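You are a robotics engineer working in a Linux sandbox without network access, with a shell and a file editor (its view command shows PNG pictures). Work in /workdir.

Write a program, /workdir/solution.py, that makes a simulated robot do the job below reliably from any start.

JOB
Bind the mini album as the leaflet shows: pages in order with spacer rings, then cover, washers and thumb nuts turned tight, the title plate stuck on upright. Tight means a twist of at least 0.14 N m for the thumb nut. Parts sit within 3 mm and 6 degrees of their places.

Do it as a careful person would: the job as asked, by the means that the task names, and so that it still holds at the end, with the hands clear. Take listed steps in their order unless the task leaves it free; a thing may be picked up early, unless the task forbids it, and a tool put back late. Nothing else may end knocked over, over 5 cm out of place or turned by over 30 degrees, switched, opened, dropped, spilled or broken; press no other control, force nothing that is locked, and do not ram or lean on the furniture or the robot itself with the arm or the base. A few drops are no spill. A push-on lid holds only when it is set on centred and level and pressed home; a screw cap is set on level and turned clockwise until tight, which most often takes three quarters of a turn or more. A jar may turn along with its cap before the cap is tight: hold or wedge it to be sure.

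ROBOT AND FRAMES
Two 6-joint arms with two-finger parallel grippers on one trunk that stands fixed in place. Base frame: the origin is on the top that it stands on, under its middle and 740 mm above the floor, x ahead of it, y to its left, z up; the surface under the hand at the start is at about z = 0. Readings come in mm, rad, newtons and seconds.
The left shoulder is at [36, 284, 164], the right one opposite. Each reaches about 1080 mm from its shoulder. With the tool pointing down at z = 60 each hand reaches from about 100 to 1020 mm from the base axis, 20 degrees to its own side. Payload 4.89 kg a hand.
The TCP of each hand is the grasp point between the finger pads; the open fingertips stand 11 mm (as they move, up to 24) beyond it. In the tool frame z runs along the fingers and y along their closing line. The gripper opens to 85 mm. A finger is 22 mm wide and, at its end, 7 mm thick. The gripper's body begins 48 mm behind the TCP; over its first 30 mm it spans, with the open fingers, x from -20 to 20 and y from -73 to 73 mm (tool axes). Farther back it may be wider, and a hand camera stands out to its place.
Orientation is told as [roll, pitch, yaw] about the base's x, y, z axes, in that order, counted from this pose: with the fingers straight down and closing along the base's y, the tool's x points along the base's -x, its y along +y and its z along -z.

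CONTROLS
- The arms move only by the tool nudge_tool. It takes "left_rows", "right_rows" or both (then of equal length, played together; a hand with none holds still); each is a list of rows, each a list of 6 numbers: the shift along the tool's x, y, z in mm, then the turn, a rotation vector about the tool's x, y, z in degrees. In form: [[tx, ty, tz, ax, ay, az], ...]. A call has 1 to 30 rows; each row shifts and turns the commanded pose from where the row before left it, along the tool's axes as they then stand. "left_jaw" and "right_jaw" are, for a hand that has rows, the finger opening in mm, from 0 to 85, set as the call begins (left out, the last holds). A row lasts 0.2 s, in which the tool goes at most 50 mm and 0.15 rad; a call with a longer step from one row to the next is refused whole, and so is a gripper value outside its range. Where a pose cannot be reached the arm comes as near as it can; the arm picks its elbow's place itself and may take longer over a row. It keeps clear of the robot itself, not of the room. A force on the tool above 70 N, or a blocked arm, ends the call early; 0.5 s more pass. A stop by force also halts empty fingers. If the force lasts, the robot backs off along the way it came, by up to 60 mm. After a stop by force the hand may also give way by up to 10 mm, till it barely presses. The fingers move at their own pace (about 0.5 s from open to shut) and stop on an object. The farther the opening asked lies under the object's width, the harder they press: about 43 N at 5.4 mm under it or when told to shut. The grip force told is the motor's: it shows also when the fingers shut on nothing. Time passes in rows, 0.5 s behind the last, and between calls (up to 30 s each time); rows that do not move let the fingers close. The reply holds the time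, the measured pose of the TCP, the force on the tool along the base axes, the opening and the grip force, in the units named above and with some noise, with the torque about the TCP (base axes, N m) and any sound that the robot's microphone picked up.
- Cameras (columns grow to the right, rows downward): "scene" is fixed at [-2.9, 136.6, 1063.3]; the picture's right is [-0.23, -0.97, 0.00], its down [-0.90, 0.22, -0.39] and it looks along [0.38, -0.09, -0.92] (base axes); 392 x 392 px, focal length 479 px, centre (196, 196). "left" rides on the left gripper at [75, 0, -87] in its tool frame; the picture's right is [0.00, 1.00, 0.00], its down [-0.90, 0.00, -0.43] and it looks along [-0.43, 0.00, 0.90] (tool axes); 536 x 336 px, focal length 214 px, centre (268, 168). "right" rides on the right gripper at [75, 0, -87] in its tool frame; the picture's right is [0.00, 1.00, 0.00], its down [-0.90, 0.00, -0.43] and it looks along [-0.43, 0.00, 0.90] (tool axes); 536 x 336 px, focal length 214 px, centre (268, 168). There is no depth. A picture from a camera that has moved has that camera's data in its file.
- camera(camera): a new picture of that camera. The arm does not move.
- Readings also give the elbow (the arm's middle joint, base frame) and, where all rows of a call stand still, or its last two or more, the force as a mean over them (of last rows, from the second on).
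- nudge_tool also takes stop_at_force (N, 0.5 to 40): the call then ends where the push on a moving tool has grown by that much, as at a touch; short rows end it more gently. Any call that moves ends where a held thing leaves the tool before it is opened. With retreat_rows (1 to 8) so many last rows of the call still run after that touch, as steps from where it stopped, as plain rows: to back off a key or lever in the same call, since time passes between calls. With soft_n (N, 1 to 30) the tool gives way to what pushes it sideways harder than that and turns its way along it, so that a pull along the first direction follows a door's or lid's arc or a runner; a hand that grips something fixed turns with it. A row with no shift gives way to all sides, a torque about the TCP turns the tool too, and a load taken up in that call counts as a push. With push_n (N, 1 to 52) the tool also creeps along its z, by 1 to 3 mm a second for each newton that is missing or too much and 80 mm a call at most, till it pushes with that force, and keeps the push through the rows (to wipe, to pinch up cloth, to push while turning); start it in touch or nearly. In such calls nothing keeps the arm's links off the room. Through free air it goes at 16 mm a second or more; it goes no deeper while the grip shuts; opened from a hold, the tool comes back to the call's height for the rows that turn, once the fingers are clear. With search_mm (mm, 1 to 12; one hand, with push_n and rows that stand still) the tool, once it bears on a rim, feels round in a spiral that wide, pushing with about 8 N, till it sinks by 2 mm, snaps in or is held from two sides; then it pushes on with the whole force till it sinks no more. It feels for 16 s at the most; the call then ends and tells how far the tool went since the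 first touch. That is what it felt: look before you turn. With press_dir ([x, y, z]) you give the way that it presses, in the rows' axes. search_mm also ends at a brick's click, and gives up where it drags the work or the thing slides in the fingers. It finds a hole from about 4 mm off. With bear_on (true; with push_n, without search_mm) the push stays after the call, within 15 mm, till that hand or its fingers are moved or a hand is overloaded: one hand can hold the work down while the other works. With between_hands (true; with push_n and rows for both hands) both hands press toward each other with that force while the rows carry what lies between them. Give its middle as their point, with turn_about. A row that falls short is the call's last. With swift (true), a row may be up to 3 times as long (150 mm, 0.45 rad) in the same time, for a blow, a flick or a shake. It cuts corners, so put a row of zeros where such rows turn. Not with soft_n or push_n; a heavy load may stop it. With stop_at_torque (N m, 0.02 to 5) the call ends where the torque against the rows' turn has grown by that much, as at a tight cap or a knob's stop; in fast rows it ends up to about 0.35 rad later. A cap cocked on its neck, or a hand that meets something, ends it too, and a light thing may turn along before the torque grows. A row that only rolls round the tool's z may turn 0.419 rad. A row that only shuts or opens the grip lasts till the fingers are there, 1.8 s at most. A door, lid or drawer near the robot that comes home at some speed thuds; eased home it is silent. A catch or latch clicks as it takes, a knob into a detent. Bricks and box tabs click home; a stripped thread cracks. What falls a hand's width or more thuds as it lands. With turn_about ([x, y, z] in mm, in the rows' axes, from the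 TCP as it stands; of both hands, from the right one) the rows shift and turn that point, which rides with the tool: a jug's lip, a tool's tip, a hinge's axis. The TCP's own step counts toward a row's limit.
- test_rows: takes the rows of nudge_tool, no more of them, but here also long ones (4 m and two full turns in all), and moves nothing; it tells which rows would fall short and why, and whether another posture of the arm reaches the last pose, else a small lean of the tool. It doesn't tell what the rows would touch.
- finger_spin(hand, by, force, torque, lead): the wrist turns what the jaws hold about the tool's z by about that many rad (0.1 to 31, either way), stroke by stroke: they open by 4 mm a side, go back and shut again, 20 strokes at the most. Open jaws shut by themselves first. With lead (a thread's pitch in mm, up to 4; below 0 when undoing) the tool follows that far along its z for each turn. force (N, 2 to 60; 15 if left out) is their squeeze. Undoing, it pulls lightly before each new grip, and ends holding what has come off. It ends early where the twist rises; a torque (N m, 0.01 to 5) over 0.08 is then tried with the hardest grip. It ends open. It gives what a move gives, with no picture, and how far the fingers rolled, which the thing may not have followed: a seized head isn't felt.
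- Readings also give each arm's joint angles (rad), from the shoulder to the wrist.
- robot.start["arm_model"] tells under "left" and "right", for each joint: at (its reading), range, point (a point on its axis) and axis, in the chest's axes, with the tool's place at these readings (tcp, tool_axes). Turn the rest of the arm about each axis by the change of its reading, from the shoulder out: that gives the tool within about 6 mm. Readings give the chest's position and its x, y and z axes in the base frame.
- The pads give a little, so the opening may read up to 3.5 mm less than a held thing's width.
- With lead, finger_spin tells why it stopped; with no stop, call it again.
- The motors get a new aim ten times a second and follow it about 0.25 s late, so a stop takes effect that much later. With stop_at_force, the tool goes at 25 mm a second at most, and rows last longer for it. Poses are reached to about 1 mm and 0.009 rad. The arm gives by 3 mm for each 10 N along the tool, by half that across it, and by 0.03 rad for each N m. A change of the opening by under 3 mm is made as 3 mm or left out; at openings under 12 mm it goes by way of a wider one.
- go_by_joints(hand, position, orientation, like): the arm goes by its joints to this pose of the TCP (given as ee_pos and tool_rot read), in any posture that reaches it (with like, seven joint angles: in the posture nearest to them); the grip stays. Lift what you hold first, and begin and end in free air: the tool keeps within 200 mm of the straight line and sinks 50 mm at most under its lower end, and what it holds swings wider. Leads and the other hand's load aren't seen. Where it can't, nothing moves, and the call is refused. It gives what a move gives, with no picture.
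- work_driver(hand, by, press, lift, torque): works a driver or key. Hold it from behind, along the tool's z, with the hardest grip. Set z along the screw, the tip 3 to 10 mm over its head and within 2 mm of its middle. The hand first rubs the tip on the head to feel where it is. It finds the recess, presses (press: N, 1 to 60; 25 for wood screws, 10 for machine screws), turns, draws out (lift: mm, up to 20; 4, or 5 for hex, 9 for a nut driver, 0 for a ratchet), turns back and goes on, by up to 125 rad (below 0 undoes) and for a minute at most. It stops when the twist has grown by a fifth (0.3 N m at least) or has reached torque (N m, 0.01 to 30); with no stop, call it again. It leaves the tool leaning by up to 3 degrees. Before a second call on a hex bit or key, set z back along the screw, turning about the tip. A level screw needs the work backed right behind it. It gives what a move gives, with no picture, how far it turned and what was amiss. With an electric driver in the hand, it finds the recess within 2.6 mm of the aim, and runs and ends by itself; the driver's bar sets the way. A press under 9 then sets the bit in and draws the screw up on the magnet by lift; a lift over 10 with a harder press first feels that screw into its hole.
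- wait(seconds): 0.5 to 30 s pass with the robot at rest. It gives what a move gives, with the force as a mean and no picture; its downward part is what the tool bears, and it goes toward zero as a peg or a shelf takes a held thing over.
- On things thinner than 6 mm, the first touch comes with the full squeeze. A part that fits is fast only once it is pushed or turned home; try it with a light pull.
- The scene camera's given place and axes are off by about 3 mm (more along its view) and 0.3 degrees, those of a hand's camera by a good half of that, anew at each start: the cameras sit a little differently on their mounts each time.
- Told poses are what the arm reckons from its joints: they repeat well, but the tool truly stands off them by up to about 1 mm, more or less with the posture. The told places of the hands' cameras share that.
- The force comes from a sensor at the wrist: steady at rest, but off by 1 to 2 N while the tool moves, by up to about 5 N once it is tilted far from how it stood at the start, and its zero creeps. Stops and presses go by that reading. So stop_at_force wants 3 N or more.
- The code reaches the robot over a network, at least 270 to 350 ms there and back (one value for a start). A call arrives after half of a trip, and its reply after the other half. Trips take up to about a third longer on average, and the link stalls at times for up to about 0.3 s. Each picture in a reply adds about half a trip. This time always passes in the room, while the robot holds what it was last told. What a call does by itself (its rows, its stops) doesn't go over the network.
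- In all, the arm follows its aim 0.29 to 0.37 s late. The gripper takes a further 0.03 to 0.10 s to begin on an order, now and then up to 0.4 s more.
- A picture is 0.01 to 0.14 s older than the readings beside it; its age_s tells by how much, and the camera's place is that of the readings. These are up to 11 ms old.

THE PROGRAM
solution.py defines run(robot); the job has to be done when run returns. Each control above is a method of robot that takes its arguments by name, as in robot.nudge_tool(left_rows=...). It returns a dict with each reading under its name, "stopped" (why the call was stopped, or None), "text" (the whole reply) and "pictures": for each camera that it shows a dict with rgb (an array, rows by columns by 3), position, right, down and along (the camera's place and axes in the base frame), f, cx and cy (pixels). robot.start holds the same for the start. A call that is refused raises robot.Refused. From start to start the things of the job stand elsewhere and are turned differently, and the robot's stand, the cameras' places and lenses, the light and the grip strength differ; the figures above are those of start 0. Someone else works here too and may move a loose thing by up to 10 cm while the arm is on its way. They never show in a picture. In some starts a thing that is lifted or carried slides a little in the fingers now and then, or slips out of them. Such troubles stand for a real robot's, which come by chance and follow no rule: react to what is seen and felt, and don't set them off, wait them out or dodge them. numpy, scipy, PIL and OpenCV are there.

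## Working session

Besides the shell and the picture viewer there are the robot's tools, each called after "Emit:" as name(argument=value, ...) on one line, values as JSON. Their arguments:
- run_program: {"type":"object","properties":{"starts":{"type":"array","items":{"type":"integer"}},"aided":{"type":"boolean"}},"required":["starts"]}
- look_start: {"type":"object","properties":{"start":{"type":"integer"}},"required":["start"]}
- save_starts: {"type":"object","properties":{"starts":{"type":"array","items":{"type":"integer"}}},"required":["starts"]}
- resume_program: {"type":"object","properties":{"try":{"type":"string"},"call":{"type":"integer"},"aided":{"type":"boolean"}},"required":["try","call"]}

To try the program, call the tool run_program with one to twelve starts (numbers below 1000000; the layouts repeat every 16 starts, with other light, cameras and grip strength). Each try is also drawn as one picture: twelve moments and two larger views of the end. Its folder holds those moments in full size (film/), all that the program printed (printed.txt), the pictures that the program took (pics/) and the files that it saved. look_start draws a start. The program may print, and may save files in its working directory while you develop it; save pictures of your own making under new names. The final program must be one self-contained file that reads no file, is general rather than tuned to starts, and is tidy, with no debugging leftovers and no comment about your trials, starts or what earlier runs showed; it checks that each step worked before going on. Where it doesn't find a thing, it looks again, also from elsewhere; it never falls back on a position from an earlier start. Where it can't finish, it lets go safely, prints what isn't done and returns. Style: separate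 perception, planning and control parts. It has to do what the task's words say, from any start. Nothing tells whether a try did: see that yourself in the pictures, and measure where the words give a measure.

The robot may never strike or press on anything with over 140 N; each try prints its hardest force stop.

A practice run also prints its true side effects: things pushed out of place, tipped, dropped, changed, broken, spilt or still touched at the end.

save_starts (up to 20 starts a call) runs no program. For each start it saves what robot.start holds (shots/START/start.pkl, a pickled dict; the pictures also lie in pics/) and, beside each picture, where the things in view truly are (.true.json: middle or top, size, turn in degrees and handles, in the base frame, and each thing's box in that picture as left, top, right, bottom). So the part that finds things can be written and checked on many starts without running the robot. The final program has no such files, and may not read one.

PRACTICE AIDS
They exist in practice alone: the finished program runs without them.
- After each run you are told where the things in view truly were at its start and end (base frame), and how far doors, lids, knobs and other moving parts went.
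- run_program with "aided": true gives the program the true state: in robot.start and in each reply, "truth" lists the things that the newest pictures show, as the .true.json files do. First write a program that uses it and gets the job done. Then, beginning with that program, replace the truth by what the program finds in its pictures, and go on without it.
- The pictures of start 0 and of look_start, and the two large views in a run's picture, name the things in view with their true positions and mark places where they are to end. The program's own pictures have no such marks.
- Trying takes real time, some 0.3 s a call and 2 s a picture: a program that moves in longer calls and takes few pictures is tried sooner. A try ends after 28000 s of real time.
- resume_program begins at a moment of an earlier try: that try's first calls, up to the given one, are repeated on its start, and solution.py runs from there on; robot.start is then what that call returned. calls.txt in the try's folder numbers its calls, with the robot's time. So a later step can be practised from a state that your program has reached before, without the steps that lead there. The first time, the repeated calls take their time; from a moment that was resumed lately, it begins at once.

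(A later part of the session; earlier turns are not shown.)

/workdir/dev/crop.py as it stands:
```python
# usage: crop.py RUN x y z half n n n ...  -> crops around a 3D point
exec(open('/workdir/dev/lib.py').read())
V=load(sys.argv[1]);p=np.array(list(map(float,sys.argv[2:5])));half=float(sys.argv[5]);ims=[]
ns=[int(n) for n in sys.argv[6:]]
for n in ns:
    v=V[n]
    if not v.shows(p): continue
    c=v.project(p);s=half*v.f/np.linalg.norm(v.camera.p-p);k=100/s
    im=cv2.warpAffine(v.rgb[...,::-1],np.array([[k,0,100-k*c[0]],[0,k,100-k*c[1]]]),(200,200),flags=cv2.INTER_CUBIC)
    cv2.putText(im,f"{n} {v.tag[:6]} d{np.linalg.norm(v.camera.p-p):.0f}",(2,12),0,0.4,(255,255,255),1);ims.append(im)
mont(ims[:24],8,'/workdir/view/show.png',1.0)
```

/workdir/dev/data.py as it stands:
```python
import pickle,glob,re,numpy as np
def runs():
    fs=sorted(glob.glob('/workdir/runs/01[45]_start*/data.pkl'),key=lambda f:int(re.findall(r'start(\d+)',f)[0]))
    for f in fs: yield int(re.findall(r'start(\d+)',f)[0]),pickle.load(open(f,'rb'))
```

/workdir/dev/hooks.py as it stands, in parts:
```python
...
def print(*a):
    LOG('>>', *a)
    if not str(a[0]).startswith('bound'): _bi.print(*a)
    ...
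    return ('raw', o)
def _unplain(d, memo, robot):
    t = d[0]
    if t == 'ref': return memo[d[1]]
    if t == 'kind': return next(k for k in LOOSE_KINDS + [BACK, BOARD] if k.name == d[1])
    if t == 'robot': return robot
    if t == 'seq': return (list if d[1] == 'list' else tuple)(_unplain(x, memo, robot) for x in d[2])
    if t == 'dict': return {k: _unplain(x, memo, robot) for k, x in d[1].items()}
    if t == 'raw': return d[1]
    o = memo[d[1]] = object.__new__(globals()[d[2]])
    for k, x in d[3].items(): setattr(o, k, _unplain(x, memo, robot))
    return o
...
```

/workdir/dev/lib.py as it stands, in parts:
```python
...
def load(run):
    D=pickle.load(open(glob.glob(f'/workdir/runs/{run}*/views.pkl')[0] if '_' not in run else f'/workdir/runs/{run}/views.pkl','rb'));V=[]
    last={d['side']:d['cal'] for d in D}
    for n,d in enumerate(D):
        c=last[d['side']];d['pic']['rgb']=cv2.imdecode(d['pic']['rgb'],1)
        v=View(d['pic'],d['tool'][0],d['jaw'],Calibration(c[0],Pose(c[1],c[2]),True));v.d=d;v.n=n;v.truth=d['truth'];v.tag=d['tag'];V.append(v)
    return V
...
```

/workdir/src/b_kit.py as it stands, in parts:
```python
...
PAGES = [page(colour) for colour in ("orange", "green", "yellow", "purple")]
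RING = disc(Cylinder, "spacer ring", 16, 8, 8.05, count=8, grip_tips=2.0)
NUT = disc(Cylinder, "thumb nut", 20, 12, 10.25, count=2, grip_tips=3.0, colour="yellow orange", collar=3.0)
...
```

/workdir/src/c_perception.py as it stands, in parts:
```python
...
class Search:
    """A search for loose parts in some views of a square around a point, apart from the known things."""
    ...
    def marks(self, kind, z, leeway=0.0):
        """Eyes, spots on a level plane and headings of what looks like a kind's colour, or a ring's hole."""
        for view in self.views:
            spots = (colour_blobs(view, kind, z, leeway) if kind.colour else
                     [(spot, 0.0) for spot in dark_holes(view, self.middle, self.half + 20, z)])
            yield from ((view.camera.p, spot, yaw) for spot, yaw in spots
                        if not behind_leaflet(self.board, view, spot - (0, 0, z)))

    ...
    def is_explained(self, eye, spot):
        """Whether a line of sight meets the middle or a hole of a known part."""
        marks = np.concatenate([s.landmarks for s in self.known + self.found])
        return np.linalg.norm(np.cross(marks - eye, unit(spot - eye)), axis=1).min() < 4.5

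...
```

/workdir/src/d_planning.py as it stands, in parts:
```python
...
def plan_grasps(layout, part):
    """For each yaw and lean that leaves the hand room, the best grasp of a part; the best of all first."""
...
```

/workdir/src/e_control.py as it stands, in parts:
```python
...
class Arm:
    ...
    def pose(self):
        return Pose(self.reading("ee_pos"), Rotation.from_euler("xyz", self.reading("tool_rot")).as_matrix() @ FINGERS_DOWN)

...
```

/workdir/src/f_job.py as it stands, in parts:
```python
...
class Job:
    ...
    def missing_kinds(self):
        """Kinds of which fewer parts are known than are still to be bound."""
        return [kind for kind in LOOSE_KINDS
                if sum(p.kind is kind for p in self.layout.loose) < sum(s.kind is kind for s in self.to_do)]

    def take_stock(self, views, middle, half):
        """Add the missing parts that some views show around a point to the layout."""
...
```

```bash
cd /workdir && for s in 1002 1003 1004; do echo "=== $s"; n=$(grep -n "== bind call" runs/057_start$s/log.txt | tail -1 | cut -d: -f1); tail -n +$n runs/057_start$s/log.txt | grep -v "seated\|shift " | cut -c1-230 | head -22; done
```

```text
=== 1002
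[ 790.6] == bind call 527 washer on the left post at 59 mm
[ 794.3]    again #96 washer [460.32 209.89  18.18] yaw 0.0 tilt 0 {'hole': 1.0, 'rim': 0.91} seen 1.0 moved [0.26 0.18 0.1 ] [('sher', [460.0, 210.0, 18.0], -90.0, 0)]
[ 796.6]    again #97 washer [460.24 209.9   18.28] yaw 0.0 tilt 0 {'hole': 0.96, 'rim': 0.88} seen 2.0 moved [-0.07  0.01  0.11] [('sher', [460.0, 210.0, 18.0], -90.0, 0)]
[ 803.4] DROP washer on the left post at 59 mm row 1/5 [460.3 209.7  81.4]
[ 807.1] >> washer on the left post at 59 mm: the left arm stopped: dropped for a test
[ 807.1] == recover call 538 washer on the left post at 59 mm
[ 838.8] stock [('late', 370, 339, 19, 0.98, 0), (' nut', 273, -75, 13, 0.97, 0), (' nut', 470, 145, 13, 0.96, 0), ('sher', 459, -39, 17, 0.95, 0), ('sher', 460, 210, 18, 0.95, 0)] missing []
[ 846.3]    again #106 washer [460.45 210.08  18.29] yaw 0.0 tilt 0 {'hole': 1.0, 'rim': 0.97} seen 1.0 moved [-0.06 -0.16  0.13] [('sher', [460.0, 210.0, 18.0], -87.0, 0)]
[ 848.5]    again #107 washer [460.31 210.12  18.14] yaw -0.0 tilt 0 {'hole': 0.96, 'rim': 0.88} seen 2.0 moved [-0.14  0.04 -0.15] [('sher', [460.0, 210.0, 18.0], -87.0, 0)]
[ 856.1]    text l p[392.2 130.1 122.2] aim[460.27 210.09  38.74] yaw 0.0 F[-0.1, 0.0, 0.2] Tz 0.01 w 4.8 g 0.2 ['heard: thud', 'stopped in row 6 (left hand): the held thing left the tool; the commanded pose is now the measured on
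[ 856.1] >> washer on the left post at 59 mm: the left arm stopped: stopped in row 6 (left hand): the held thing left the tool; the commanded pose is now the measured one
[ 856.1] == recover call 574 washer on the left post at 59 mm
[ 890.1] stock [('late', 370, 339, 19, 0.98, 0), (' nut', 273, -75, 13, 0.97, 0), (' nut', 470, 145, 13, 0.96, 0), ('sher', 459, -39, 17, 0.95, 0), ('sher', 436, 180, 9, 0.97, 0)] missing []
[ 897.0]    again #117 washer [437.16 180.32   9.95] yaw 0.0 tilt 0 {'hole': 1.0, 'rim': 0.91} seen 1.0 moved [0.29 0.03 0.07] [('sher', [437.0, 180.0, 10.0], -89.0, 0)]
[ 899.3]    again #118 washer [437.02 180.24   9.78] yaw 0.0 tilt 0 {'hole': 1.0, 'rim': 0.88} seen 2.0 moved [-0.13 -0.07 -0.16] [('sher', [437.0, 180.0, 10.0], -89.0, 0)]
[ 907.9] >> washer on the left post at 59 mm: the fingers didn't close on it
[ 907.9] == recover call 613 washer on the left post at 59 mm
[ 939.7] stock [('late', 370, 339, 19, 0.98, 0), (' nut', 273, -75, 13, 0.97, 0), (' nut', 470, 145, 13, 0.96, 0), ('sher', 459, -39, 17, 0.95, 0), ('sher', 437, 179, 10, 0.97, 0)] missing []
[ 946.6]    again #127 washer [437.25 180.04  10.18] yaw 0.0 tilt 0 {'hole': 1.0, 'rim': 0.97} seen 1.0 moved [-0.03  0.08  0.13] [('sher', [437.0, 180.0, 10.0], -86.0, 0)]
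[ 948.9]    again #128 washer [437.15 179.92  10.16] yaw -0.0 tilt 0 {'hole': 1.0, 'rim': 0.88} seen 2.0 moved [-0.1  -0.13 -0.02] [('sher', [437.0, 180.0, 10.0], -86.0, 0)]
[ 957.4] >> washer on the left post at 59 mm: the fingers didn't close on it
[ 957.4] == recover call 649 washer on the left post at 59 mm
=== 1003
[ 408.6] == bind call 263 yellow page at 34 mm
[ 413.2]    again #61 yellow page [420.65 290.19  22.38] yaw 0.0 tilt 0 {'hole': 1.0, 'outline': 1.0, 'photo': 0.92} seen 1.0 moved [-0.1  -0.41  1.01] [('page', [420.0, 290.0, 21.0], -90.0, 0)]
[ 415.3]    again #62 yellow page [420.66 290.25  22.03] yaw 0.1 tilt 0 {'hole': 1.0, 'outline': 1.0, 'photo': 0.8} seen 1.8 moved [ 0.01  0.07 -0.36] [('page', [420.0, 290.0, 21.0], -90.0, 0)]
[ 424.6]    text l p[315.8  34.4 121.9] aim[414.67 290.24  45.43] yaw 89.9 F[-0.5, -0.1, -0.5] Tz 0.01 w 4.8 g 0.0 ['stopped in row 10 (left hand): the held thing left the tool; the commanded pose is now the measured one']
[ 424.6] >> yellow page at 34 mm: the left arm stopped: stopped in row 10 (left hand): the held thing left the tool; the commanded pose is now the measured one
[ 424.6] == recover call 272 yellow page at 34 mm
[ 459.7] stock [('late', 319, 289, 19, 0.98, 0), ('ring', 235, 192, 11, 0.97, 0), (' nut', 420, 95, 13, 0.96, 0), ('ring', 153, -56, 11, 0.95, 0), ('ring', 145, 193, 11, 0.93, 0), ('sher', 409, -89, 17, 0.93, 0), ('page', 216, -21
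[ 512.6] stock [('late', 319, 289, 19, 0.98, 0), ('ring', 235, 192, 11, 0.97, 0), (' nut', 420, 95, 13, 0.96, 0), ('ring', 153, -56, 11, 0.95, 0), ('ring', 145, 193, 11, 0.93, 0), ('sher', 409, -89, 17, 0.93, 0), ('page', 216, -21
[ 570.2] stock [('late', 319, 289, 19, 0.98, 0), ('ring', 235, 192, 11, 0.97, 0), (' nut', 420, 95, 13, 0.96, 0), ('ring', 153, -56, 11, 0.95, 0), ('ring', 145, 193, 11, 0.93, 0), ('sher', 409, -89, 17, 0.93, 0), ('page', 216, -21
[ 616.9] stock [('late', 319, 289, 19, 0.98, 0), ('ring', 235, 192, 11, 0.97, 0), (' nut', 420, 95, 13, 0.96, 0), ('ring', 153, -56, 11, 0.95, 0), ('ring', 145, 193, 11, 0.93, 0), ('sher', 409, -89, 17, 0.93, 0), ('page', 216, -21
[ 616.9] >> Stopped: no loose yellow page is to be seen
[ 619.2] >> Not done: yellow page at 34 mm; spacer ring on the left post at 36 mm; spacer ring on the right post at 36 mm; purple page at 44 mm; spacer ring on the left post at 47 mm; spacer ring on the right post at 47 mm; cover 
[ 619.2] end, cpu 23.207853665
=== 1004
[1066.1] == bind call 560 thumb nut on the right post at 62 mm
[1069.3]    again #122 thumb nut [293.66 217.45  13.89] yaw -0.0 tilt 0 {'hole': 1.0, 'rim': 1.0} seen 1.0 moved [-0.15  0.09  0.03] []
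[1071.5]    again #123 thumb nut [293.68 217.61  14.38] yaw -0.0 tilt 0 {'hole': 1.0, 'rim': 1.0} seen 2.0 moved [0.01 0.16 0.49] []
[1079.9] DROP thumb nut on the right post at 62 mm row 4/6 [317.1 131.  122.3]
[1082.9] >> thumb nut on the right post at 62 mm: the left arm stopped: dropped for a test
[1082.9] == recover call 571 thumb nut on the right post at 62 mm
[1116.1] stock [('late', 319, 339, 19, 0.98, 0)] missing ['thumb nut']
[1169.2] stock [('late', 319, 339, 19, 0.98, 0)] missing ['thumb nut']
[1229.0] stock [('late', 319, 339, 19, 0.98, 0)] missing ['thumb nut']
[1276.9] stock [('late', 319, 339, 19, 0.98, 0)] missing ['thumb nut']
[1276.9] >> Stopped: no loose thumb nut is to be seen
[1280.3] >> Not done: thumb nut on the right post at 62 mm; title plate at 59 mm
[1280.3] end, cpu 35.953951843
```

```bash
cd /workdir && for s in 1005 1006; do echo "=== $s"; n=$(grep -n "== bind call" runs/057_start$s/log.txt | tail -1 | cut -d: -f1); tail -n +$n runs/057_start$s/log.txt | grep -v "seated\|shift " | sed 's/stock \[.*(\(.page\|.over\)/stock .. (\1/' | cut -c1-260 | head -22; done; grep -h "held thing left" runs/0*/log.txt | grep -v "title\|grip\|go" | cut -c1-110 | sort -u | head -30
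```

```text
=== 1005
[  76.1] == bind call 57 orange page at 12 mm
[  80.7]    again #18 orange page [ 371.47 -270.09   22.44] yaw -0.0 tilt 0 {'hole': 0.83, 'outline': 1.0, 'photo': 0.97} seen 1.0 moved [-0.4   0.15  0.87] [('page', [370.0, -270.0, 21.0], -90.0, 0)]
[  82.9]    again #19 orange page [ 371.7  -270.04   22.22] yaw 0.1 tilt 0 {'hole': 0.86, 'outline': 0.96, 'photo': 0.9} seen 1.8 moved [ 0.23  0.05 -0.23] [('page', [370.0, -270.0, 21.0], -90.0, 0)]
[  91.1] DROP orange page at 12 mm row 4/8 [ 365.3 -184.3  122. ]
[  94.2] >> orange page at 12 mm: the left arm stopped: dropped for a test
[  94.2] == recover call 68 orange page at 12 mm
[ 130.1] stock .. ('page', 370, -172, 21, 0.6, 0)] missing []
[ 138.3]    again #29 orange page [ 370.53 -173.23   23.44] yaw 0.0 tilt 0 {'hole': 0.67, 'outline': 0.5, 'photo': 1.0} seen 1.0 moved [-0.36 -0.34  1.85] [('page', [369.0, -173.0, 19.0], -90.0, 5)]
[ 140.6]    again #30 orange page [ 370.46 -173.74   25.01] yaw -0.1 tilt 0 {'hole': 0.36, 'outline': 0.73, 'photo': 0.73} seen 1.8 moved [-0.07 -0.51  1.57] [('page', [369.0, -173.0, 19.0], -90.0, 5)]
[ 172.5] stock .. ('page', 370, -172, 22, 0.58, 0)] missing []
[ 172.5] >> orange page at 12 mm: it isn't where it was seen
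[ 172.5] == recover call 126 orange page at 12 mm
[ 182.4]    again #40 orange page [ 370.68 -173.67   24.14] yaw 0.0 tilt 0 {'hole': 0.54, 'outline': 0.6, 'photo': 1.0} seen 1.0 moved [-0.32 -0.76  1.62] [('page', [369.0, -173.0, 19.0], -90.0, 5)]
[ 184.6]    again #41 orange page [ 370.52 -173.78   24.88] yaw -0.2 tilt 0 {'hole': 0.39, 'outline': 0.77, 'photo': 0.77} seen 1.8 moved [-0.16 -0.11  0.74] [('page', [369.0, -173.0, 19.0], -90.0, 5)]
[ 216.8] stock .. ('page', 371, -172, 22, 0.6, 0)] missing []
[ 216.8] >> orange page at 12 mm: it isn't where it was seen
[ 216.8] == recover call 159 orange page at 12 mm
[ 227.0]    again #51 orange page [ 370.51 -173.65   23.75] yaw -0.0 tilt 0 {'hole': 0.42, 'outline': 0.48, 'photo': 1.0} seen 1.0 moved [-0.5  -0.66  1.2 ] [('page', [369.0, -173.0, 19.0], -90.0, 5)]
[ 229.3]    again #52 orange page [ 370.53 -173.81   24.61] yaw -0.1 tilt 0 {'hole': 0.28, 'outline': 0.74, 'photo': 0.77} seen 1.8 moved [ 0.02 -0.16  0.86] [('page', [369.0, -173.0, 19.0], -90.0, 5)]
[ 261.6] stock .. ('page', 371, -172, 22, 0.63, 0)] missing []
[ 261.6] >> orange page at 12 mm: it isn't where it was seen
[ 261.6] == recover call 192 orange page at 12 mm
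=== 1006
[ 856.2] == bind call 545 cover at 55 mm
[ 861.0]    again #113 cover [ 421.17 -170.05   16.99] yaw 0.0 tilt 0 {'frame': 1.0, 'outline': 0.95} seen 1.0 moved [ 0.23 -0.02  0.3 ] [('over', [421.0, -170.0, 18.0], -90.0, 0)]
[ 863.3]    again #114 cover [ 421.06 -170.04   17.45] yaw -0.0 tilt 0 {'frame': 1.0, 'outline': 0.97} seen 2.0 moved [-0.11  0.01  0.46] [('over', [421.0, -170.0, 18.0], -90.0, 0)]
[ 871.6] DROP cover at 55 mm row 5/9 [378.6 -60.3 122.4]
[ 874.6] >> cover at 55 mm: the left arm stopped: dropped for a test
[ 874.6] == recover call 556 cover at 55 mm
[ 911.4] stock .. ('over', 394, -56, 13, 0.74, 0)] missing []
[ 919.8]    again #124 cover [394.53 -56.2   14.08] yaw 1.5 tilt 0 {'frame': 0.74, 'outline': 0.72} seen 1.0 moved [0.53 0.52 0.25] [('over', [393.0, -57.0, 18.0], -89.0, 17)]
[ 922.0]    again #125 cover [394.75 -56.47  14.62] yaw 0.9 tilt 0 {'frame': 0.67, 'outline': 0.65} seen 2.0 moved [ 0.22 -0.27  0.54] [('over', [393.0, -57.0, 18.0], -89.0, 17)]
[ 952.4] stock .. ('over', 394, -56, 14, 0.69, 0)] missing []
[ 952.4] >> cover at 55 mm: it isn't where it was seen
[ 952.4] == recover call 611 cover at 55 mm
[ 962.3]    again #134 cover [394.49 -56.4   14.61] yaw 1.5 tilt 0 {'frame': 0.84, 'outline': 0.7} seen 1.0 moved [ 0.13 -0.01  0.07] [('over', [393.0, -57.0, 18.0], -89.0, 17)]
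[ 964.7]    again #135 cover [394.51 -56.54  14.59] yaw 1.1 tilt 0 {'frame': 0.79, 'outline': 0.6} seen 2.0 moved [ 0.01 -0.14 -0.03] [('over', [393.0, -57.0, 18.0], -89.0, 17)]
[ 995.0] stock .. ('over', 394, -56, 14, 0.67, 0)] missing []
[ 995.0] >> cover at 55 mm: it isn't where it was seen
[ 995.0] == recover call 641 cover at 55 mm
[1004.9]    again #144 cover [394.73 -56.57  14.36] yaw 1.6 tilt 0 {'frame': 0.72, 'outline': 0.71} seen 1.0 moved [ 0.33 -0.11 -0.2 ] [('over', [393.0, -57.0, 18.0], -89.0, 17)]
[1007.2]    again #145 cover [394.62 -56.75  14.52] yaw 1.0 tilt 0 {'frame': 0.73, 'outline': 0.65} seen 2.0 moved [-0.11 -0.18  0.16] [('over', [393.0, -57.0, 18.0], -89.0, 17)]
[1037.4] stock .. ('over', 394, -56, 14, 0.63, 0)] missing []
[1037.4] >> cover at 55 mm: it isn't where it was seen
[1037.4] == recover call 671 cover at 55 mm
RESYNC [362.06  84.58  82.12] [-0.4  0.6  0.8] [0.004 0.008 0.   ] ['stopped in row 1 (left hand): the held th
RESYNC [369.61208496 340.37800977  41.98488172] [-0.  0.  0.] [ 0. -0. -0.] ['heard: crack', 'stopped in row 4
RESYNC [369.81099512 239.52748779  41.36941066] [-0. -0.  0.] [ 0. -0. -0.] ['stopped in row 4 (left hand): th
RESYNC [370.         240.          37.79411765] [0.  0.3 0.1] [-0.  0. -0.] ['heard: crack', 'stopped in row 4
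RESYNC [370.         340.          38.29411765] [-0.5 -0.6 -0.2] [-0. -0. -0.] ['stopped in row 3 (left hand):
RESYNC [370.  240.   36.2] [ 0.3 -0.1  0.2] [0. 0. 0.] ['heard: crack', 'stopped in row 5 (left hand): the hel
RESYNC [370.  340.   41.7] [0.3 0.1 0. ] [0. 0. 0.] ['heard: crack', 'stopped in row 5 (left hand): the held t
[  90.1]    text l p[315.4 -74.8 122.2] aim[ 314.81 -170.11   45.47] yaw -90.1 F[0.2, -0.2, 0.1] Tz 0.01 w 4.9
[  90.1] >> orange page at 12 mm: the left arm stopped: stopped in row 5 (left hand): the held thing left the 
[  96.7]    text l p[364.4   2.8 122.1] aim[ 364.7  -219.85   44.94] yaw -89.9 F[-1.5, 1.0, 0.2] Tz -0.01 w 16
[  96.7] >> orange page at 12 mm: the left arm stopped: stopped in row 8 (left hand): the held thing left the 
[ 297.0]    text r p[365.6  86.   58. ] aim[365.59  85.96  79.78] yaw 89.9 F[1.2, -0.1, 0.4] Tz 0.01 w 4.1 g 0
[ 297.0] >> green page at 23 mm: the right arm stopped: stopped in row 10 (right hand): the held thing left th
[ 424.6]    text l p[315.8  34.4 121.9] aim[414.67 290.24  45.43] yaw 89.9 F[-0.5, -0.1, -0.5] Tz 0.01 w 4.8 g
[ 424.6] >> yellow page at 34 mm: the left arm stopped: stopped in row 10 (left hand): the held thing left the
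[ 467.4]    text r p[369.3  94.7 122.4] aim[365.24  85.49 122.1 ] yaw 91.1 F[-0.3, 0.4, -0.6] Tz -0.01 w 16.1 
[ 467.4] >> yellow page at 34 mm: the right arm stopped: stopped in row 1 (right hand): the held thing left th
[ 696.8]    text l p[127.7 181.6  28.4] aim[127.08 181.41  28.79] yaw -0.0 F[0.3, 0.9, 0.4] Tz 0.03 w 0.0 g 24
[ 820.7]    text l p[403.7 129.  122.4] aim[470.79 144.76  34.37] yaw 0.0 F[0.4, 0.0, 0.4] Tz -0.02 w 0.0 g 34
[ 820.7] >> thumb nut on the left post at 62 mm: the left arm stopped: stopped in row 4 (left hand): the held 
[ 856.1]    text l p[392.2 130.1 122.2] aim[460.27 210.09  38.74] yaw 0.0 F[-0.1, 0.0, 0.2] Tz 0.01 w 4.8 g 0.
[ 856.1] >> washer on the left post at 59 mm: the left arm stopped: stopped in row 6 (left hand): the held thi
[1014.3]    text l p[409.2 209.8  41.4] aim[409.24 211.06  39.68] yaw 15.1 F[0.3, -1.6, 0.6] Tz 0.0 w 14.0 g 1
[1033.8]    text l p[400.9 111.  122.5] aim[543.79 228.72  27.81] yaw -32.0 F[0.3, 1.0, 0.1] Tz -0.02 w 0.0 g 
[1033.8] >> thumb nut on the right post at 62 mm: the left arm stopped: stopped in row 10 (left hand): the hel
[1045.7]    text l p[317.7  86.8  70.2] aim[317.82  86.61  75.77] yaw -90.9 F[1.2, 0.3, 1.1] Tz -0.03 w 54.8 g
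[1045.7] >> cover at 55 mm: the left arm stopped: stopped in row 9 (left hand): the held thing left the tool; 
[1100.3]    text l p[ 80.2 196.3  28.4] aim[ 80.07 196.22  28.89] yaw -0.1 F[-0.2, 0.5, 0.2] Tz 0.02 w 0.0 g 2
[1110.7]    text l p[322.2 -13.6  67.9] aim[321.5 -14.3  76.9] yaw 0.1 F[0.1, 1.2, 0.4] Tz 0.02 w 27.5 g 0.1 [
[1480.1]    text l p[407.8 -27.1 119.1] aim[408.21 -27.97  37.13] yaw -74.9 F[-0.2, -0.6, -0.4] Tz -0.01 w 15.
```

```bash
cd /workdir && cat > dev/t17.py <<'EOF'
exec(open('/workdir/dev/lib.py').read())
for run,name in (('057_start1003','page'),('057_start1004','nut'),('057_start1005','page'),('057_start1006','cover')):
    V=load(run)
    print(run,len(V),[(v.n,v.tag[:6]) for v in V[-60:] if v.tag!='look_from'])
    print([(t['centre'],t['yaw'],t['tilt']) for t in V[-1].truth if name in t['name']])
EOF
python dev/t17.py; python dev/crop.py 057_start1003 321 35 58 85 63 64 65 66 67 68 69 70; cp view/show.png view/a.png;  python dev/crop.py 057_start1004 319 125 65 45 124 125 126 127 128 129 130 131; cp view/show.png view/b.png; python dev/crop.py 057_start1005 369 -173 19 85 20 21 22 23 24 25 29 30; cp view/show.png view/c.png;  python dev/crop.py 057_start1006 393 -57 18 85 115 116 117 118 119 120 124 125; cp view/show.png view/d.png; python -c "
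import cv2,numpy as np
I=[cv2.imread(f'view/{c}.png') for c in 'abcd'];w=max(i.shape[1] for i in I)
cv2.imwrite('view/show.png',np.vstack([np.pad(i,((0,0),(0,w-i.shape[1]),(0,0))) for i in I]))"
```

```text
057_start1003 117 [(57, 'look_c'), (58, 'checke'), (59, 'view_a'), (60, 'view_a'), (61, 'look_c'), (62, 'look_c'), (85, 'view_a'), (86, 'view_a')]
[([320.0, 34.0, 17.0], -90.0, 0), ([321.0, 34.0, 28.0], -90.0, 0), ([321.0, 35.0, 58.0], -89.0, 48), ([215.0, -220.0, 21.0], -90.0, 0)]
057_start1004 178 [(118, 'look_c'), (119, 'checke'), (120, 'view_a'), (121, 'view_a'), (122, 'look_c'), (123, 'look_c'), (146, 'view_a'), (147, 'view_a')]
[]
057_start1005 114 [(60, 'view_a'), (61, 'view_a'), (62, 'look_c'), (63, 'look_c'), (71, 'view_a'), (72, 'view_a'), (73, 'look_c'), (74, 'look_c'), (82, 'view_a'), (83, 'view_a'), (84, 'look_c'), (85, 'look_c'), (93, 'view_a'), (94, 'view_a'), (95, 'look_c'), (103, 'view_a'), (104, 'view_a'), (105, 'look_c'), (106, 'look_c')]
[([369.0, -173.0, 19.0], -90.0, 5), ([265.0, 240.0, 21.0], -90.0, 0), ([470.0, 240.0, 21.0], -90.0, 0), ([265.0, -270.0, 21.0], -90.0, 0)]
057_start1006 245 [(185, 'look_c'), (186, 'checke'), (187, 'view_a'), (188, 'view_a'), (213, 'view_a'), (214, 'view_a')]
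[([280.0, 73.0, 32.0], -94.0, 53)]
```

View /workdir/view/show.png

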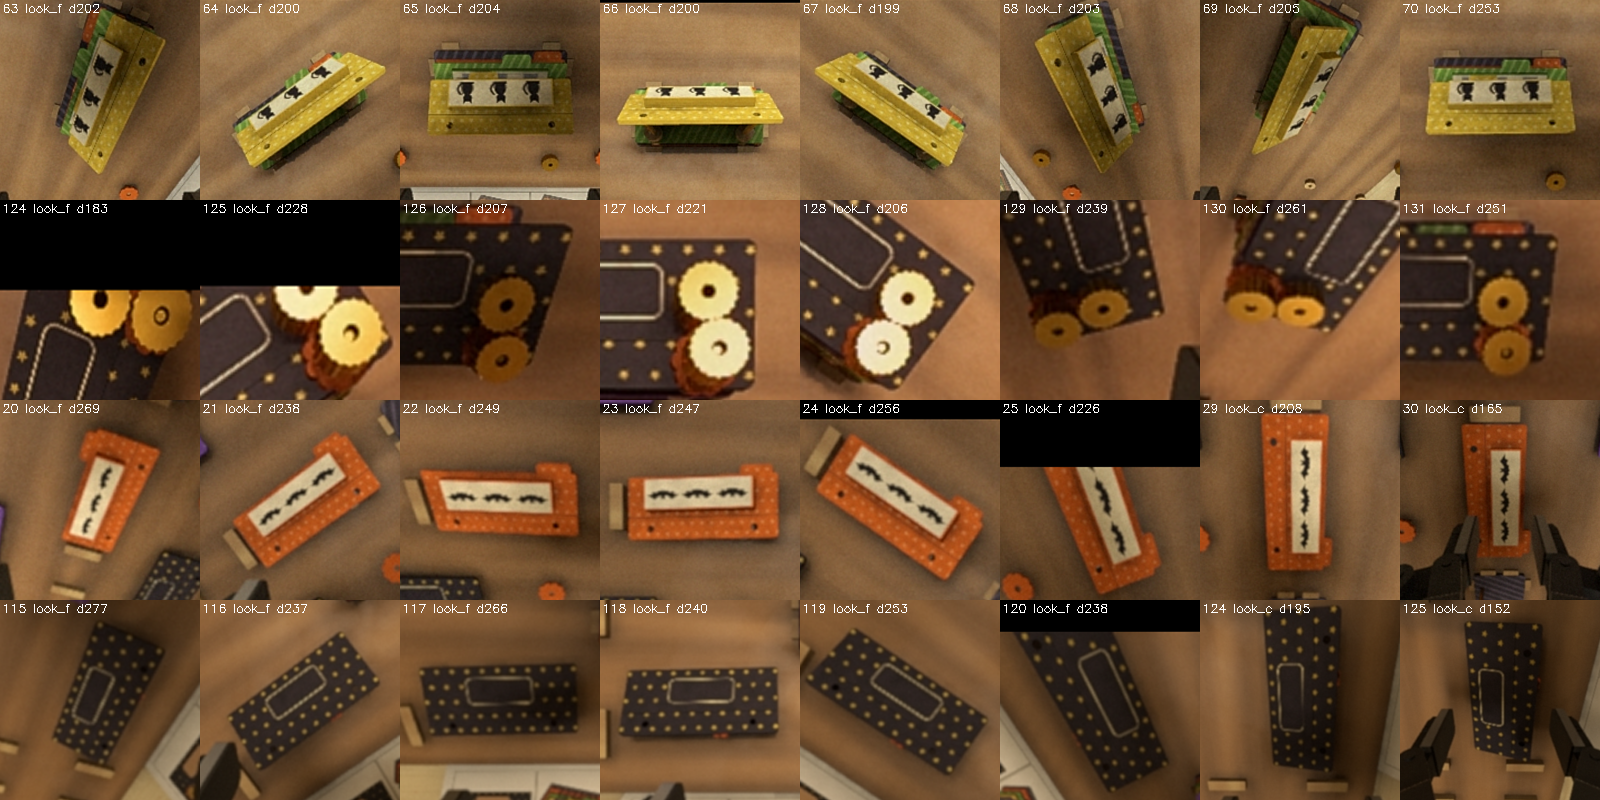

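```bash
cd /workdir && grep -H "text.*held thing left" runs/0[2-9]*/log.txt | sed 's/runs.//;s/.log.txt//' | awk '{print}' | cut -c1-125; echo; grep -H ">>.*\(held thing left\|left the fingers\|shifted\)" runs/0[2-9]*/log.txt | sed 's/runs.//;s/.log.txt//' | cut -c1-110; echo; ls runs | awk -F_ '{print $1}' | uniq -c | awk '$1>2{printf "%s:%s ",$2,$1}'; cat dev/t16.py
```

```text
028_start0:[ 820.7]    text l p[403.7 129.  122.4] aim[470.79 144.76  34.37] yaw 0.0 F[0.4, 0.0, 0.4] Tz -0.02 w 0.0 g 34.8 [
028_start12:[  90.1]    text l p[315.4 -74.8 122.2] aim[ 314.81 -170.11   45.47] yaw -90.1 F[0.2, -0.2, 0.1] Tz 0.01 w 4.9 g 
028_start15:[ 696.8]    text l p[127.7 181.6  28.4] aim[127.08 181.41  28.79] yaw -0.0 F[0.3, 0.9, 0.4] Tz 0.03 w 0.0 g 24.6 
028_start15:[1100.3]    text l p[ 80.2 196.3  28.4] aim[ 80.07 196.22  28.89] yaw -0.1 F[-0.2, 0.5, 0.2] Tz 0.02 w 0.0 g 26.5
039_start29:[1033.8]    text l p[400.9 111.  122.5] aim[543.79 228.72  27.81] yaw -32.0 F[0.3, 1.0, 0.1] Tz -0.02 w 0.0 g 25.
044_start29:[1110.7]    text l p[322.2 -13.6  67.9] aim[321.5 -14.3  76.9] yaw 0.1 F[0.1, 1.2, 0.4] Tz 0.02 w 27.5 g 0.1 ['st
046_start24:[1553.8]    text l p[311.7  89.6  90.1] aim[311.43  90.12  92.32] yaw -1.0 F[-0.9, -0.6, 0.6] Tz -0.05 w 0.0 g 20
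057_start1002:[ 297.0]    text r p[365.6  86.   58. ] aim[365.59  85.96  79.78] yaw 89.9 F[1.2, -0.1, 0.4] Tz 0.01 w 4.1 g 0.
057_start1002:[ 856.1]    text l p[392.2 130.1 122.2] aim[460.27 210.09  38.74] yaw 0.0 F[-0.1, 0.0, 0.2] Tz 0.01 w 4.8 g 0.2
057_start1003:[ 424.6]    text l p[315.8  34.4 121.9] aim[414.67 290.24  45.43] yaw 89.9 F[-0.5, -0.1, -0.5] Tz 0.01 w 4.8 g 

028_start0:[ 820.7] >> thumb nut on the left post at 62 mm: the left arm stopped: stopped in row 4 (left hand)
028_start12:[  90.1] >> orange page at 12 mm: the left arm stopped: stopped in row 5 (left hand): the held thi
039_start17:[ 148.2] >> spacer ring on the left post at 15 mm: it has shifted in the fingers
039_start17:[ 748.7] >> spacer ring on the right post at 47 mm: it has shifted in the fingers
039_start29:[1033.8] >> thumb nut on the right post at 62 mm: the left arm stopped: stopped in row 10 (left ha
044_start29:[1161.4] >> thumb nut on the right post at 62 mm: it has shifted in the fingers
046_start17:[ 743.8] >> spacer ring on the right post at 47 mm: it has shifted in the fingers
046_start24:[1174.8] >> thumb nut on the right post at 62 mm: it has shifted in the fingers
051_start54:[1246.4] >> title plate at 59 mm: it has shifted in the fingers
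057_start1001:[1730.5] >> title plate at 59 mm: it has shifted in the fingers
057_start1002:[ 297.0] >> green page at 23 mm: the right arm stopped: stopped in row 10 (right hand): the held
057_start1002:[ 856.1] >> washer on the left post at 59 mm: the left arm stopped: stopped in row 6 (left hand)
057_start1003:[ 424.6] >> yellow page at 34 mm: the left arm stopped: stopped in row 10 (left hand): the held 
057_start1006:[1222.4] >> cover at 55 mm: it has left the fingers

012:3 013:4 015:12 019:8 028:12 039:12 046:12 051:12 056:3 057:8 exec(open('/workdir/dev/lib.py').read())
V=load('051_start54')[117:124]
board=flat((355,35,0))
ims=[]
for v in V:
    mask=closed(np.uint8(is_coloured(v,'cream')),3)
    grey = v.tone[...,0]
    strokes = (grey < 0.88 * closed(grey, 5)) & (cv2.erode(closed(mask, 5), np.ones((3, 3), np.uint8)) > 0)
    m=closed(np.uint8(strokes), 5)
    print(v.n,[(p.round(),round(y)) for p,y in colour_blobs(v,PLATE,18) if p[0]<520])
    c=v.project(np.array([366,255,16.]));k=2.
    ims.append(cv2.warpAffine(cv2.cvtColor(m*255,cv2.COLOR_GRAY2BGR),np.array([[k,0,100-k*c[0]],[0,k,100-k*c[1]]]),(200,200),flags=cv2.INTER_NEAREST))
mont(ims,8,'/workdir/view/show.png',1.0)
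for strays in (False,True):
    print([(s.middle,s.pose.tilt,s.pose.yaw,s.score) for s in Search(V,board,np.array([370,290,0]),180,[Sighting(BACK,board@BACK_ON_BOARD)]).run([PLATE],strays)])
```

```bash
cd /workdir && cat > dev/lib2.py <<'EOF'
exec(open('/workdir/dev/lib.py').read())
_h=open('/workdir/dev/hooks.py').read()
exec(_h[_h.index('def _unplain'):_h.index('_S = {}')])
def state(run,call):
    return _unplain(pickle.load(open(f'/workdir/runs/{run}/states.pkl','rb'))[call],{},None)
def S(s): return f"{s.kind.name} {s.middle} yaw {s.pose.yaw:.1f} tilt {s.pose.tilt:.1f} { {k: round(v, 2) for k, v in sorted(s.shares.items())} } seen {s.seen:.1f}"
def after(V,t):
    "views of the first search after a time"
    out=[]
    for v in V:
        if v.d['t']>t:
            if v.tag=='look_from' and (not out or v.d['t']-out[-1].d['t']<9) and len(out)<7: out.append(v)
            elif out: break
    return out
EOF
cat > dev/t18.py <<'EOF'
exec(open('/workdir/dev/lib2.py').read())
C=[('057_start1003',272,424.6),('057_start1004',571,1082.9),('057_start1005',68,94.2),('057_start1006',556,874.6),('057_start1002',574,856.1)]
for run,call,t in C:
    V=after(load(run),t);j=state(run,call);n=len(j.layout.loose);t0=time.time()
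    print(run,[v.n for v in V],[k.name for k in j.missing_kinds()])
    j.take_stock(V,j.arm.aim.p,180)
    for s in j.layout.loose[n:]:
        print('   ',S(s),f'{time.time()-t0:.1f}s',[(x['name'][-4:],x['centre'],x['yaw'],x['tilt']) for v in V[-1:] for x in v.truth if np.linalg.norm(x['centre']-s.middle)<12])
        print('   ',[(g.yaw,g.lean,g.shift,g.floor) for g in plan_grasps(j.layout,s)][:3])
EOF
python dev/t18.py
cat > dev/t19.py <<'EOF'
exec(open('/workdir/dev/lib2.py').read())
for run,call,t,kind in [('057_start1003',272,424.6,PAGES[2]),('057_start1004',571,1082.9,NUT)]:
    V=after(load(run),t);j=state(run,call)
    s=Search(V,j.layout.board,j.arm.aim.p,180,j.layout.bound+j.layout.loose)
    for m in s.marks(kind,s.top+10,0.35): print(m[1],m[2],s.is_explained(*m[:2]))
    if kind is NUT:
        print([ (m[1],s.is_explained(*m[:2])) for m in s.marks(RING,s.top+10)])
EOF
python dev/t19.py
```

```text
057_start1003 [63, 64, 65, 66, 67, 68, 69] ['yellow page']
057_start1004 [124, 125, 126, 127, 128, 129, 130] ['thumb nut']
057_start1005 [20, 21, 22, 23, 24, 25, 26] ['orange page']
    orange page [ 370.89 -172.88   21.59] yaw 0.6 tilt 0.0 {'hole': 0.39, 'outline': 0.79, 'photo': 0.63} seen 4.2 0.2s [('page', [369.0, -173.0, 19.0], -90.0, 5)]
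    [(90.60157401012367, 0, 0, np.float64(7.99999970868942)), (-89.39842598987632, 0, 0, np.float64(7.99999970868942))]
057_start1006 [115, 116, 117, 118, 119, 120, 121] ['cover']
    cover [394.   -56.72  13.83] yaw 1.0 tilt 0.0 {'frame': 0.84, 'outline': 0.64} seen 4.4 0.2s [('over', [393.0, -57.0, 18.0], -89.0, 17)]
    [(-88.96875032086827, 0, 0, np.float64(7.999999968912252)), (91.03124967913175, 0, 0, np.float64(7.999999968912252))]
057_start1002 [108, 109, 110, 111, 112, 113, 114] ['washer']
    washer [436.87 180.29   9.88] yaw 0.0 tilt 0.0 {'hole': 1.0, 'rim': 0.94} seen 5.0 0.1s [('sher', [437.0, 180.0, 10.0], -89.0, 0)]
    [(15, 0, 0, np.float64(7.99999978676961)), (30, 0, 0, np.float64(7.99999978676961)), (45, 0, 0, np.float64(7.99999978676961))]
[337.39  12.77  18.  ] 0.8052856922149658 False
[324.75  45.03  18.  ] 0.5188694596290588 False
[347.23  35.1   18.  ] 0.9745357632637024 False
[319.72  34.99  18.  ] 0.505383312702179 True
[322.91  25.4   18.  ] 0.6305206418037415 False
[337.61  57.57  18.  ] 1.244913935661316 False
[320.27  68.61  18.  ] -0.6822738647460938 False
[326.34 318.96  18.  ] -0.0 False
[295.25 127.39  18.  ] -0.0 False
[322.89 318.52  18.  ] -0.0 False
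[(array([ 420.1, -127.8,   18. ]), np.False_), (array([ 316.1, -126.8,   18. ]), np.False_), (array([401.1, -29.8,  18. ]), np.False_), (array([353.1,   8.2,  18. ]), np.False_), (array([352.1,  45.2,  18. ]), np.False_), (array([354.1,  89.2,  18. ]), np.False_), (array([354.1, 114.2,  18. ]), np.False_), (array([321.1, 125.2,  18. ]), np.False_), (array([350.1, 132.2,  18. ]), np.True_), (array([ 238.1, -133.8,   18. ]), np.False_), (array([ 340.1, -131.8,   18. ]), np.False_), (array([ 312.1, -128.8,   18. ]), np.False_), (array([309.1,  25.2,  18. ]), np.False_), (array([352.1,  49.2,  18. ]), np.False_), (array([349.1,  81.2,  18. ]), np.False_), (array([351.1, 119.2,  18. ]), np.False_), (array([326.1, 165.2,  18. ]), np.True_), (array([340.1, 172.2,  18. ]), np.False_), (array([ 334.1, -128.8,   18. ]), np.False_), (array([469.1, -32.8,  18. ]), np.False_), (array([400.1, -30.8,  18. ]), np.False_), (array([365.1,  24.2,  18. ]), np.False_), (array([366.1,  64.2,  18. ]), np.False_), (array([293.1,  67.2,  18. ]), np.False_), (array([301.1,  75.2,  18. ]), np.False_), (array([293.1,  76.2,  18. ]), np.False_), (array([294.1,  86.2,  18. ]), np.False_), (array([292.1, 112.2,  18. ]), np.False_), (array([365.1, 130.2,  18. ]), np.False_), (array([348.1, 167.2,  18. ]), np.False_), (array([ 240.1, -131.8,   18. ]), np.False_), (array([ 340.1, -130.8,   18. ]), np.False_), (array([352.1,  50.2,  18. ]), np.False_), (array([352.1, 119.2,  18. ]), np.False_), (array([290.1, 149.2,  18. ]), np.False_), (array([316.1, 155.2,  18. ]), np.True_), (array([337.1, 157.2,  18. ]), np.False_), (array([333.1, 165.2,  18. ]), np.False_), (array([323.1, 168.2,  18. ]), np.False_), (array([404.1, -30.8,  18. ]), np.False_), (array([340.1,  19.2,  18. ]), np.False_), (array([351.1,  51.2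,  18. ]), np.False_), (array([348.1,  65.2,  18. ]), np.False_), (array([349.1,  93.2,  18. ]), np.False_), (array([351.1, 120.2,  18. ]), np.False_), (array([296.1, 125.2,  18. ]), np.False_), (array([300.1, 140.2,  18. ]), np.False_), (array([326.1, 146.2,  18. ]), np.True_), (array([343.1, 150.2,  18. ]), np.False_), (array([340.1, 157.2,  18. ]), np.False_), (array([333.1, 159.2,  18. ]), np.False_), (array([342.1,  23.2,  18. ]), np.False_), (array([333.1,  26.2,  18. ]), np.False_), (array([344.1, 149.2,  18. ]), np.True_), (array([335.1, 153.2,  18. ]), np.False_), (array([321.1, 171.2,  18. ]), np.False_), (array([349.1, 179.2,  18. ]), np.True_), (array([332.1, 183.2,  18. ]), np.False_), (array([345.1,  21.2,  18. ]), np.False_), (array([331.1,  25.2,  18. ]), np.False_), (array([350.1,  29.2,  18. ]), np.False_), (array([328.1,  31.2,  18. ]), np.False_), (array([350.1,  47.2,  18. ]), np.False_), (array([349.1,  79.2,  18. ]), np.False_), (array([274.1, 102.2,  18. ]), np.False_), (array([274.1, 114.2,  18. ]), np.False_), (array([353.1, 117.2,  18. ]), np.False_), (array([274.1, 132.2,  18. ]), np.False_), (array([275.1, 146.2,  18. ]), np.False_), (array([341.1, 154.2,  18. ]), np.False_), (array([341.1, 163.2,  18. ]), np.False_), (array([295.1, 189.2,  18. ]), np.False_), (array([276.1, 190.2,  18. ]), np.False_), (array([307.1, 198.2,  18. ]), np.False_), (array([323.1, 198.2,  18. ]), np.True_), (array([411.1, 198.2,  18. ]), np.False_)]
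```

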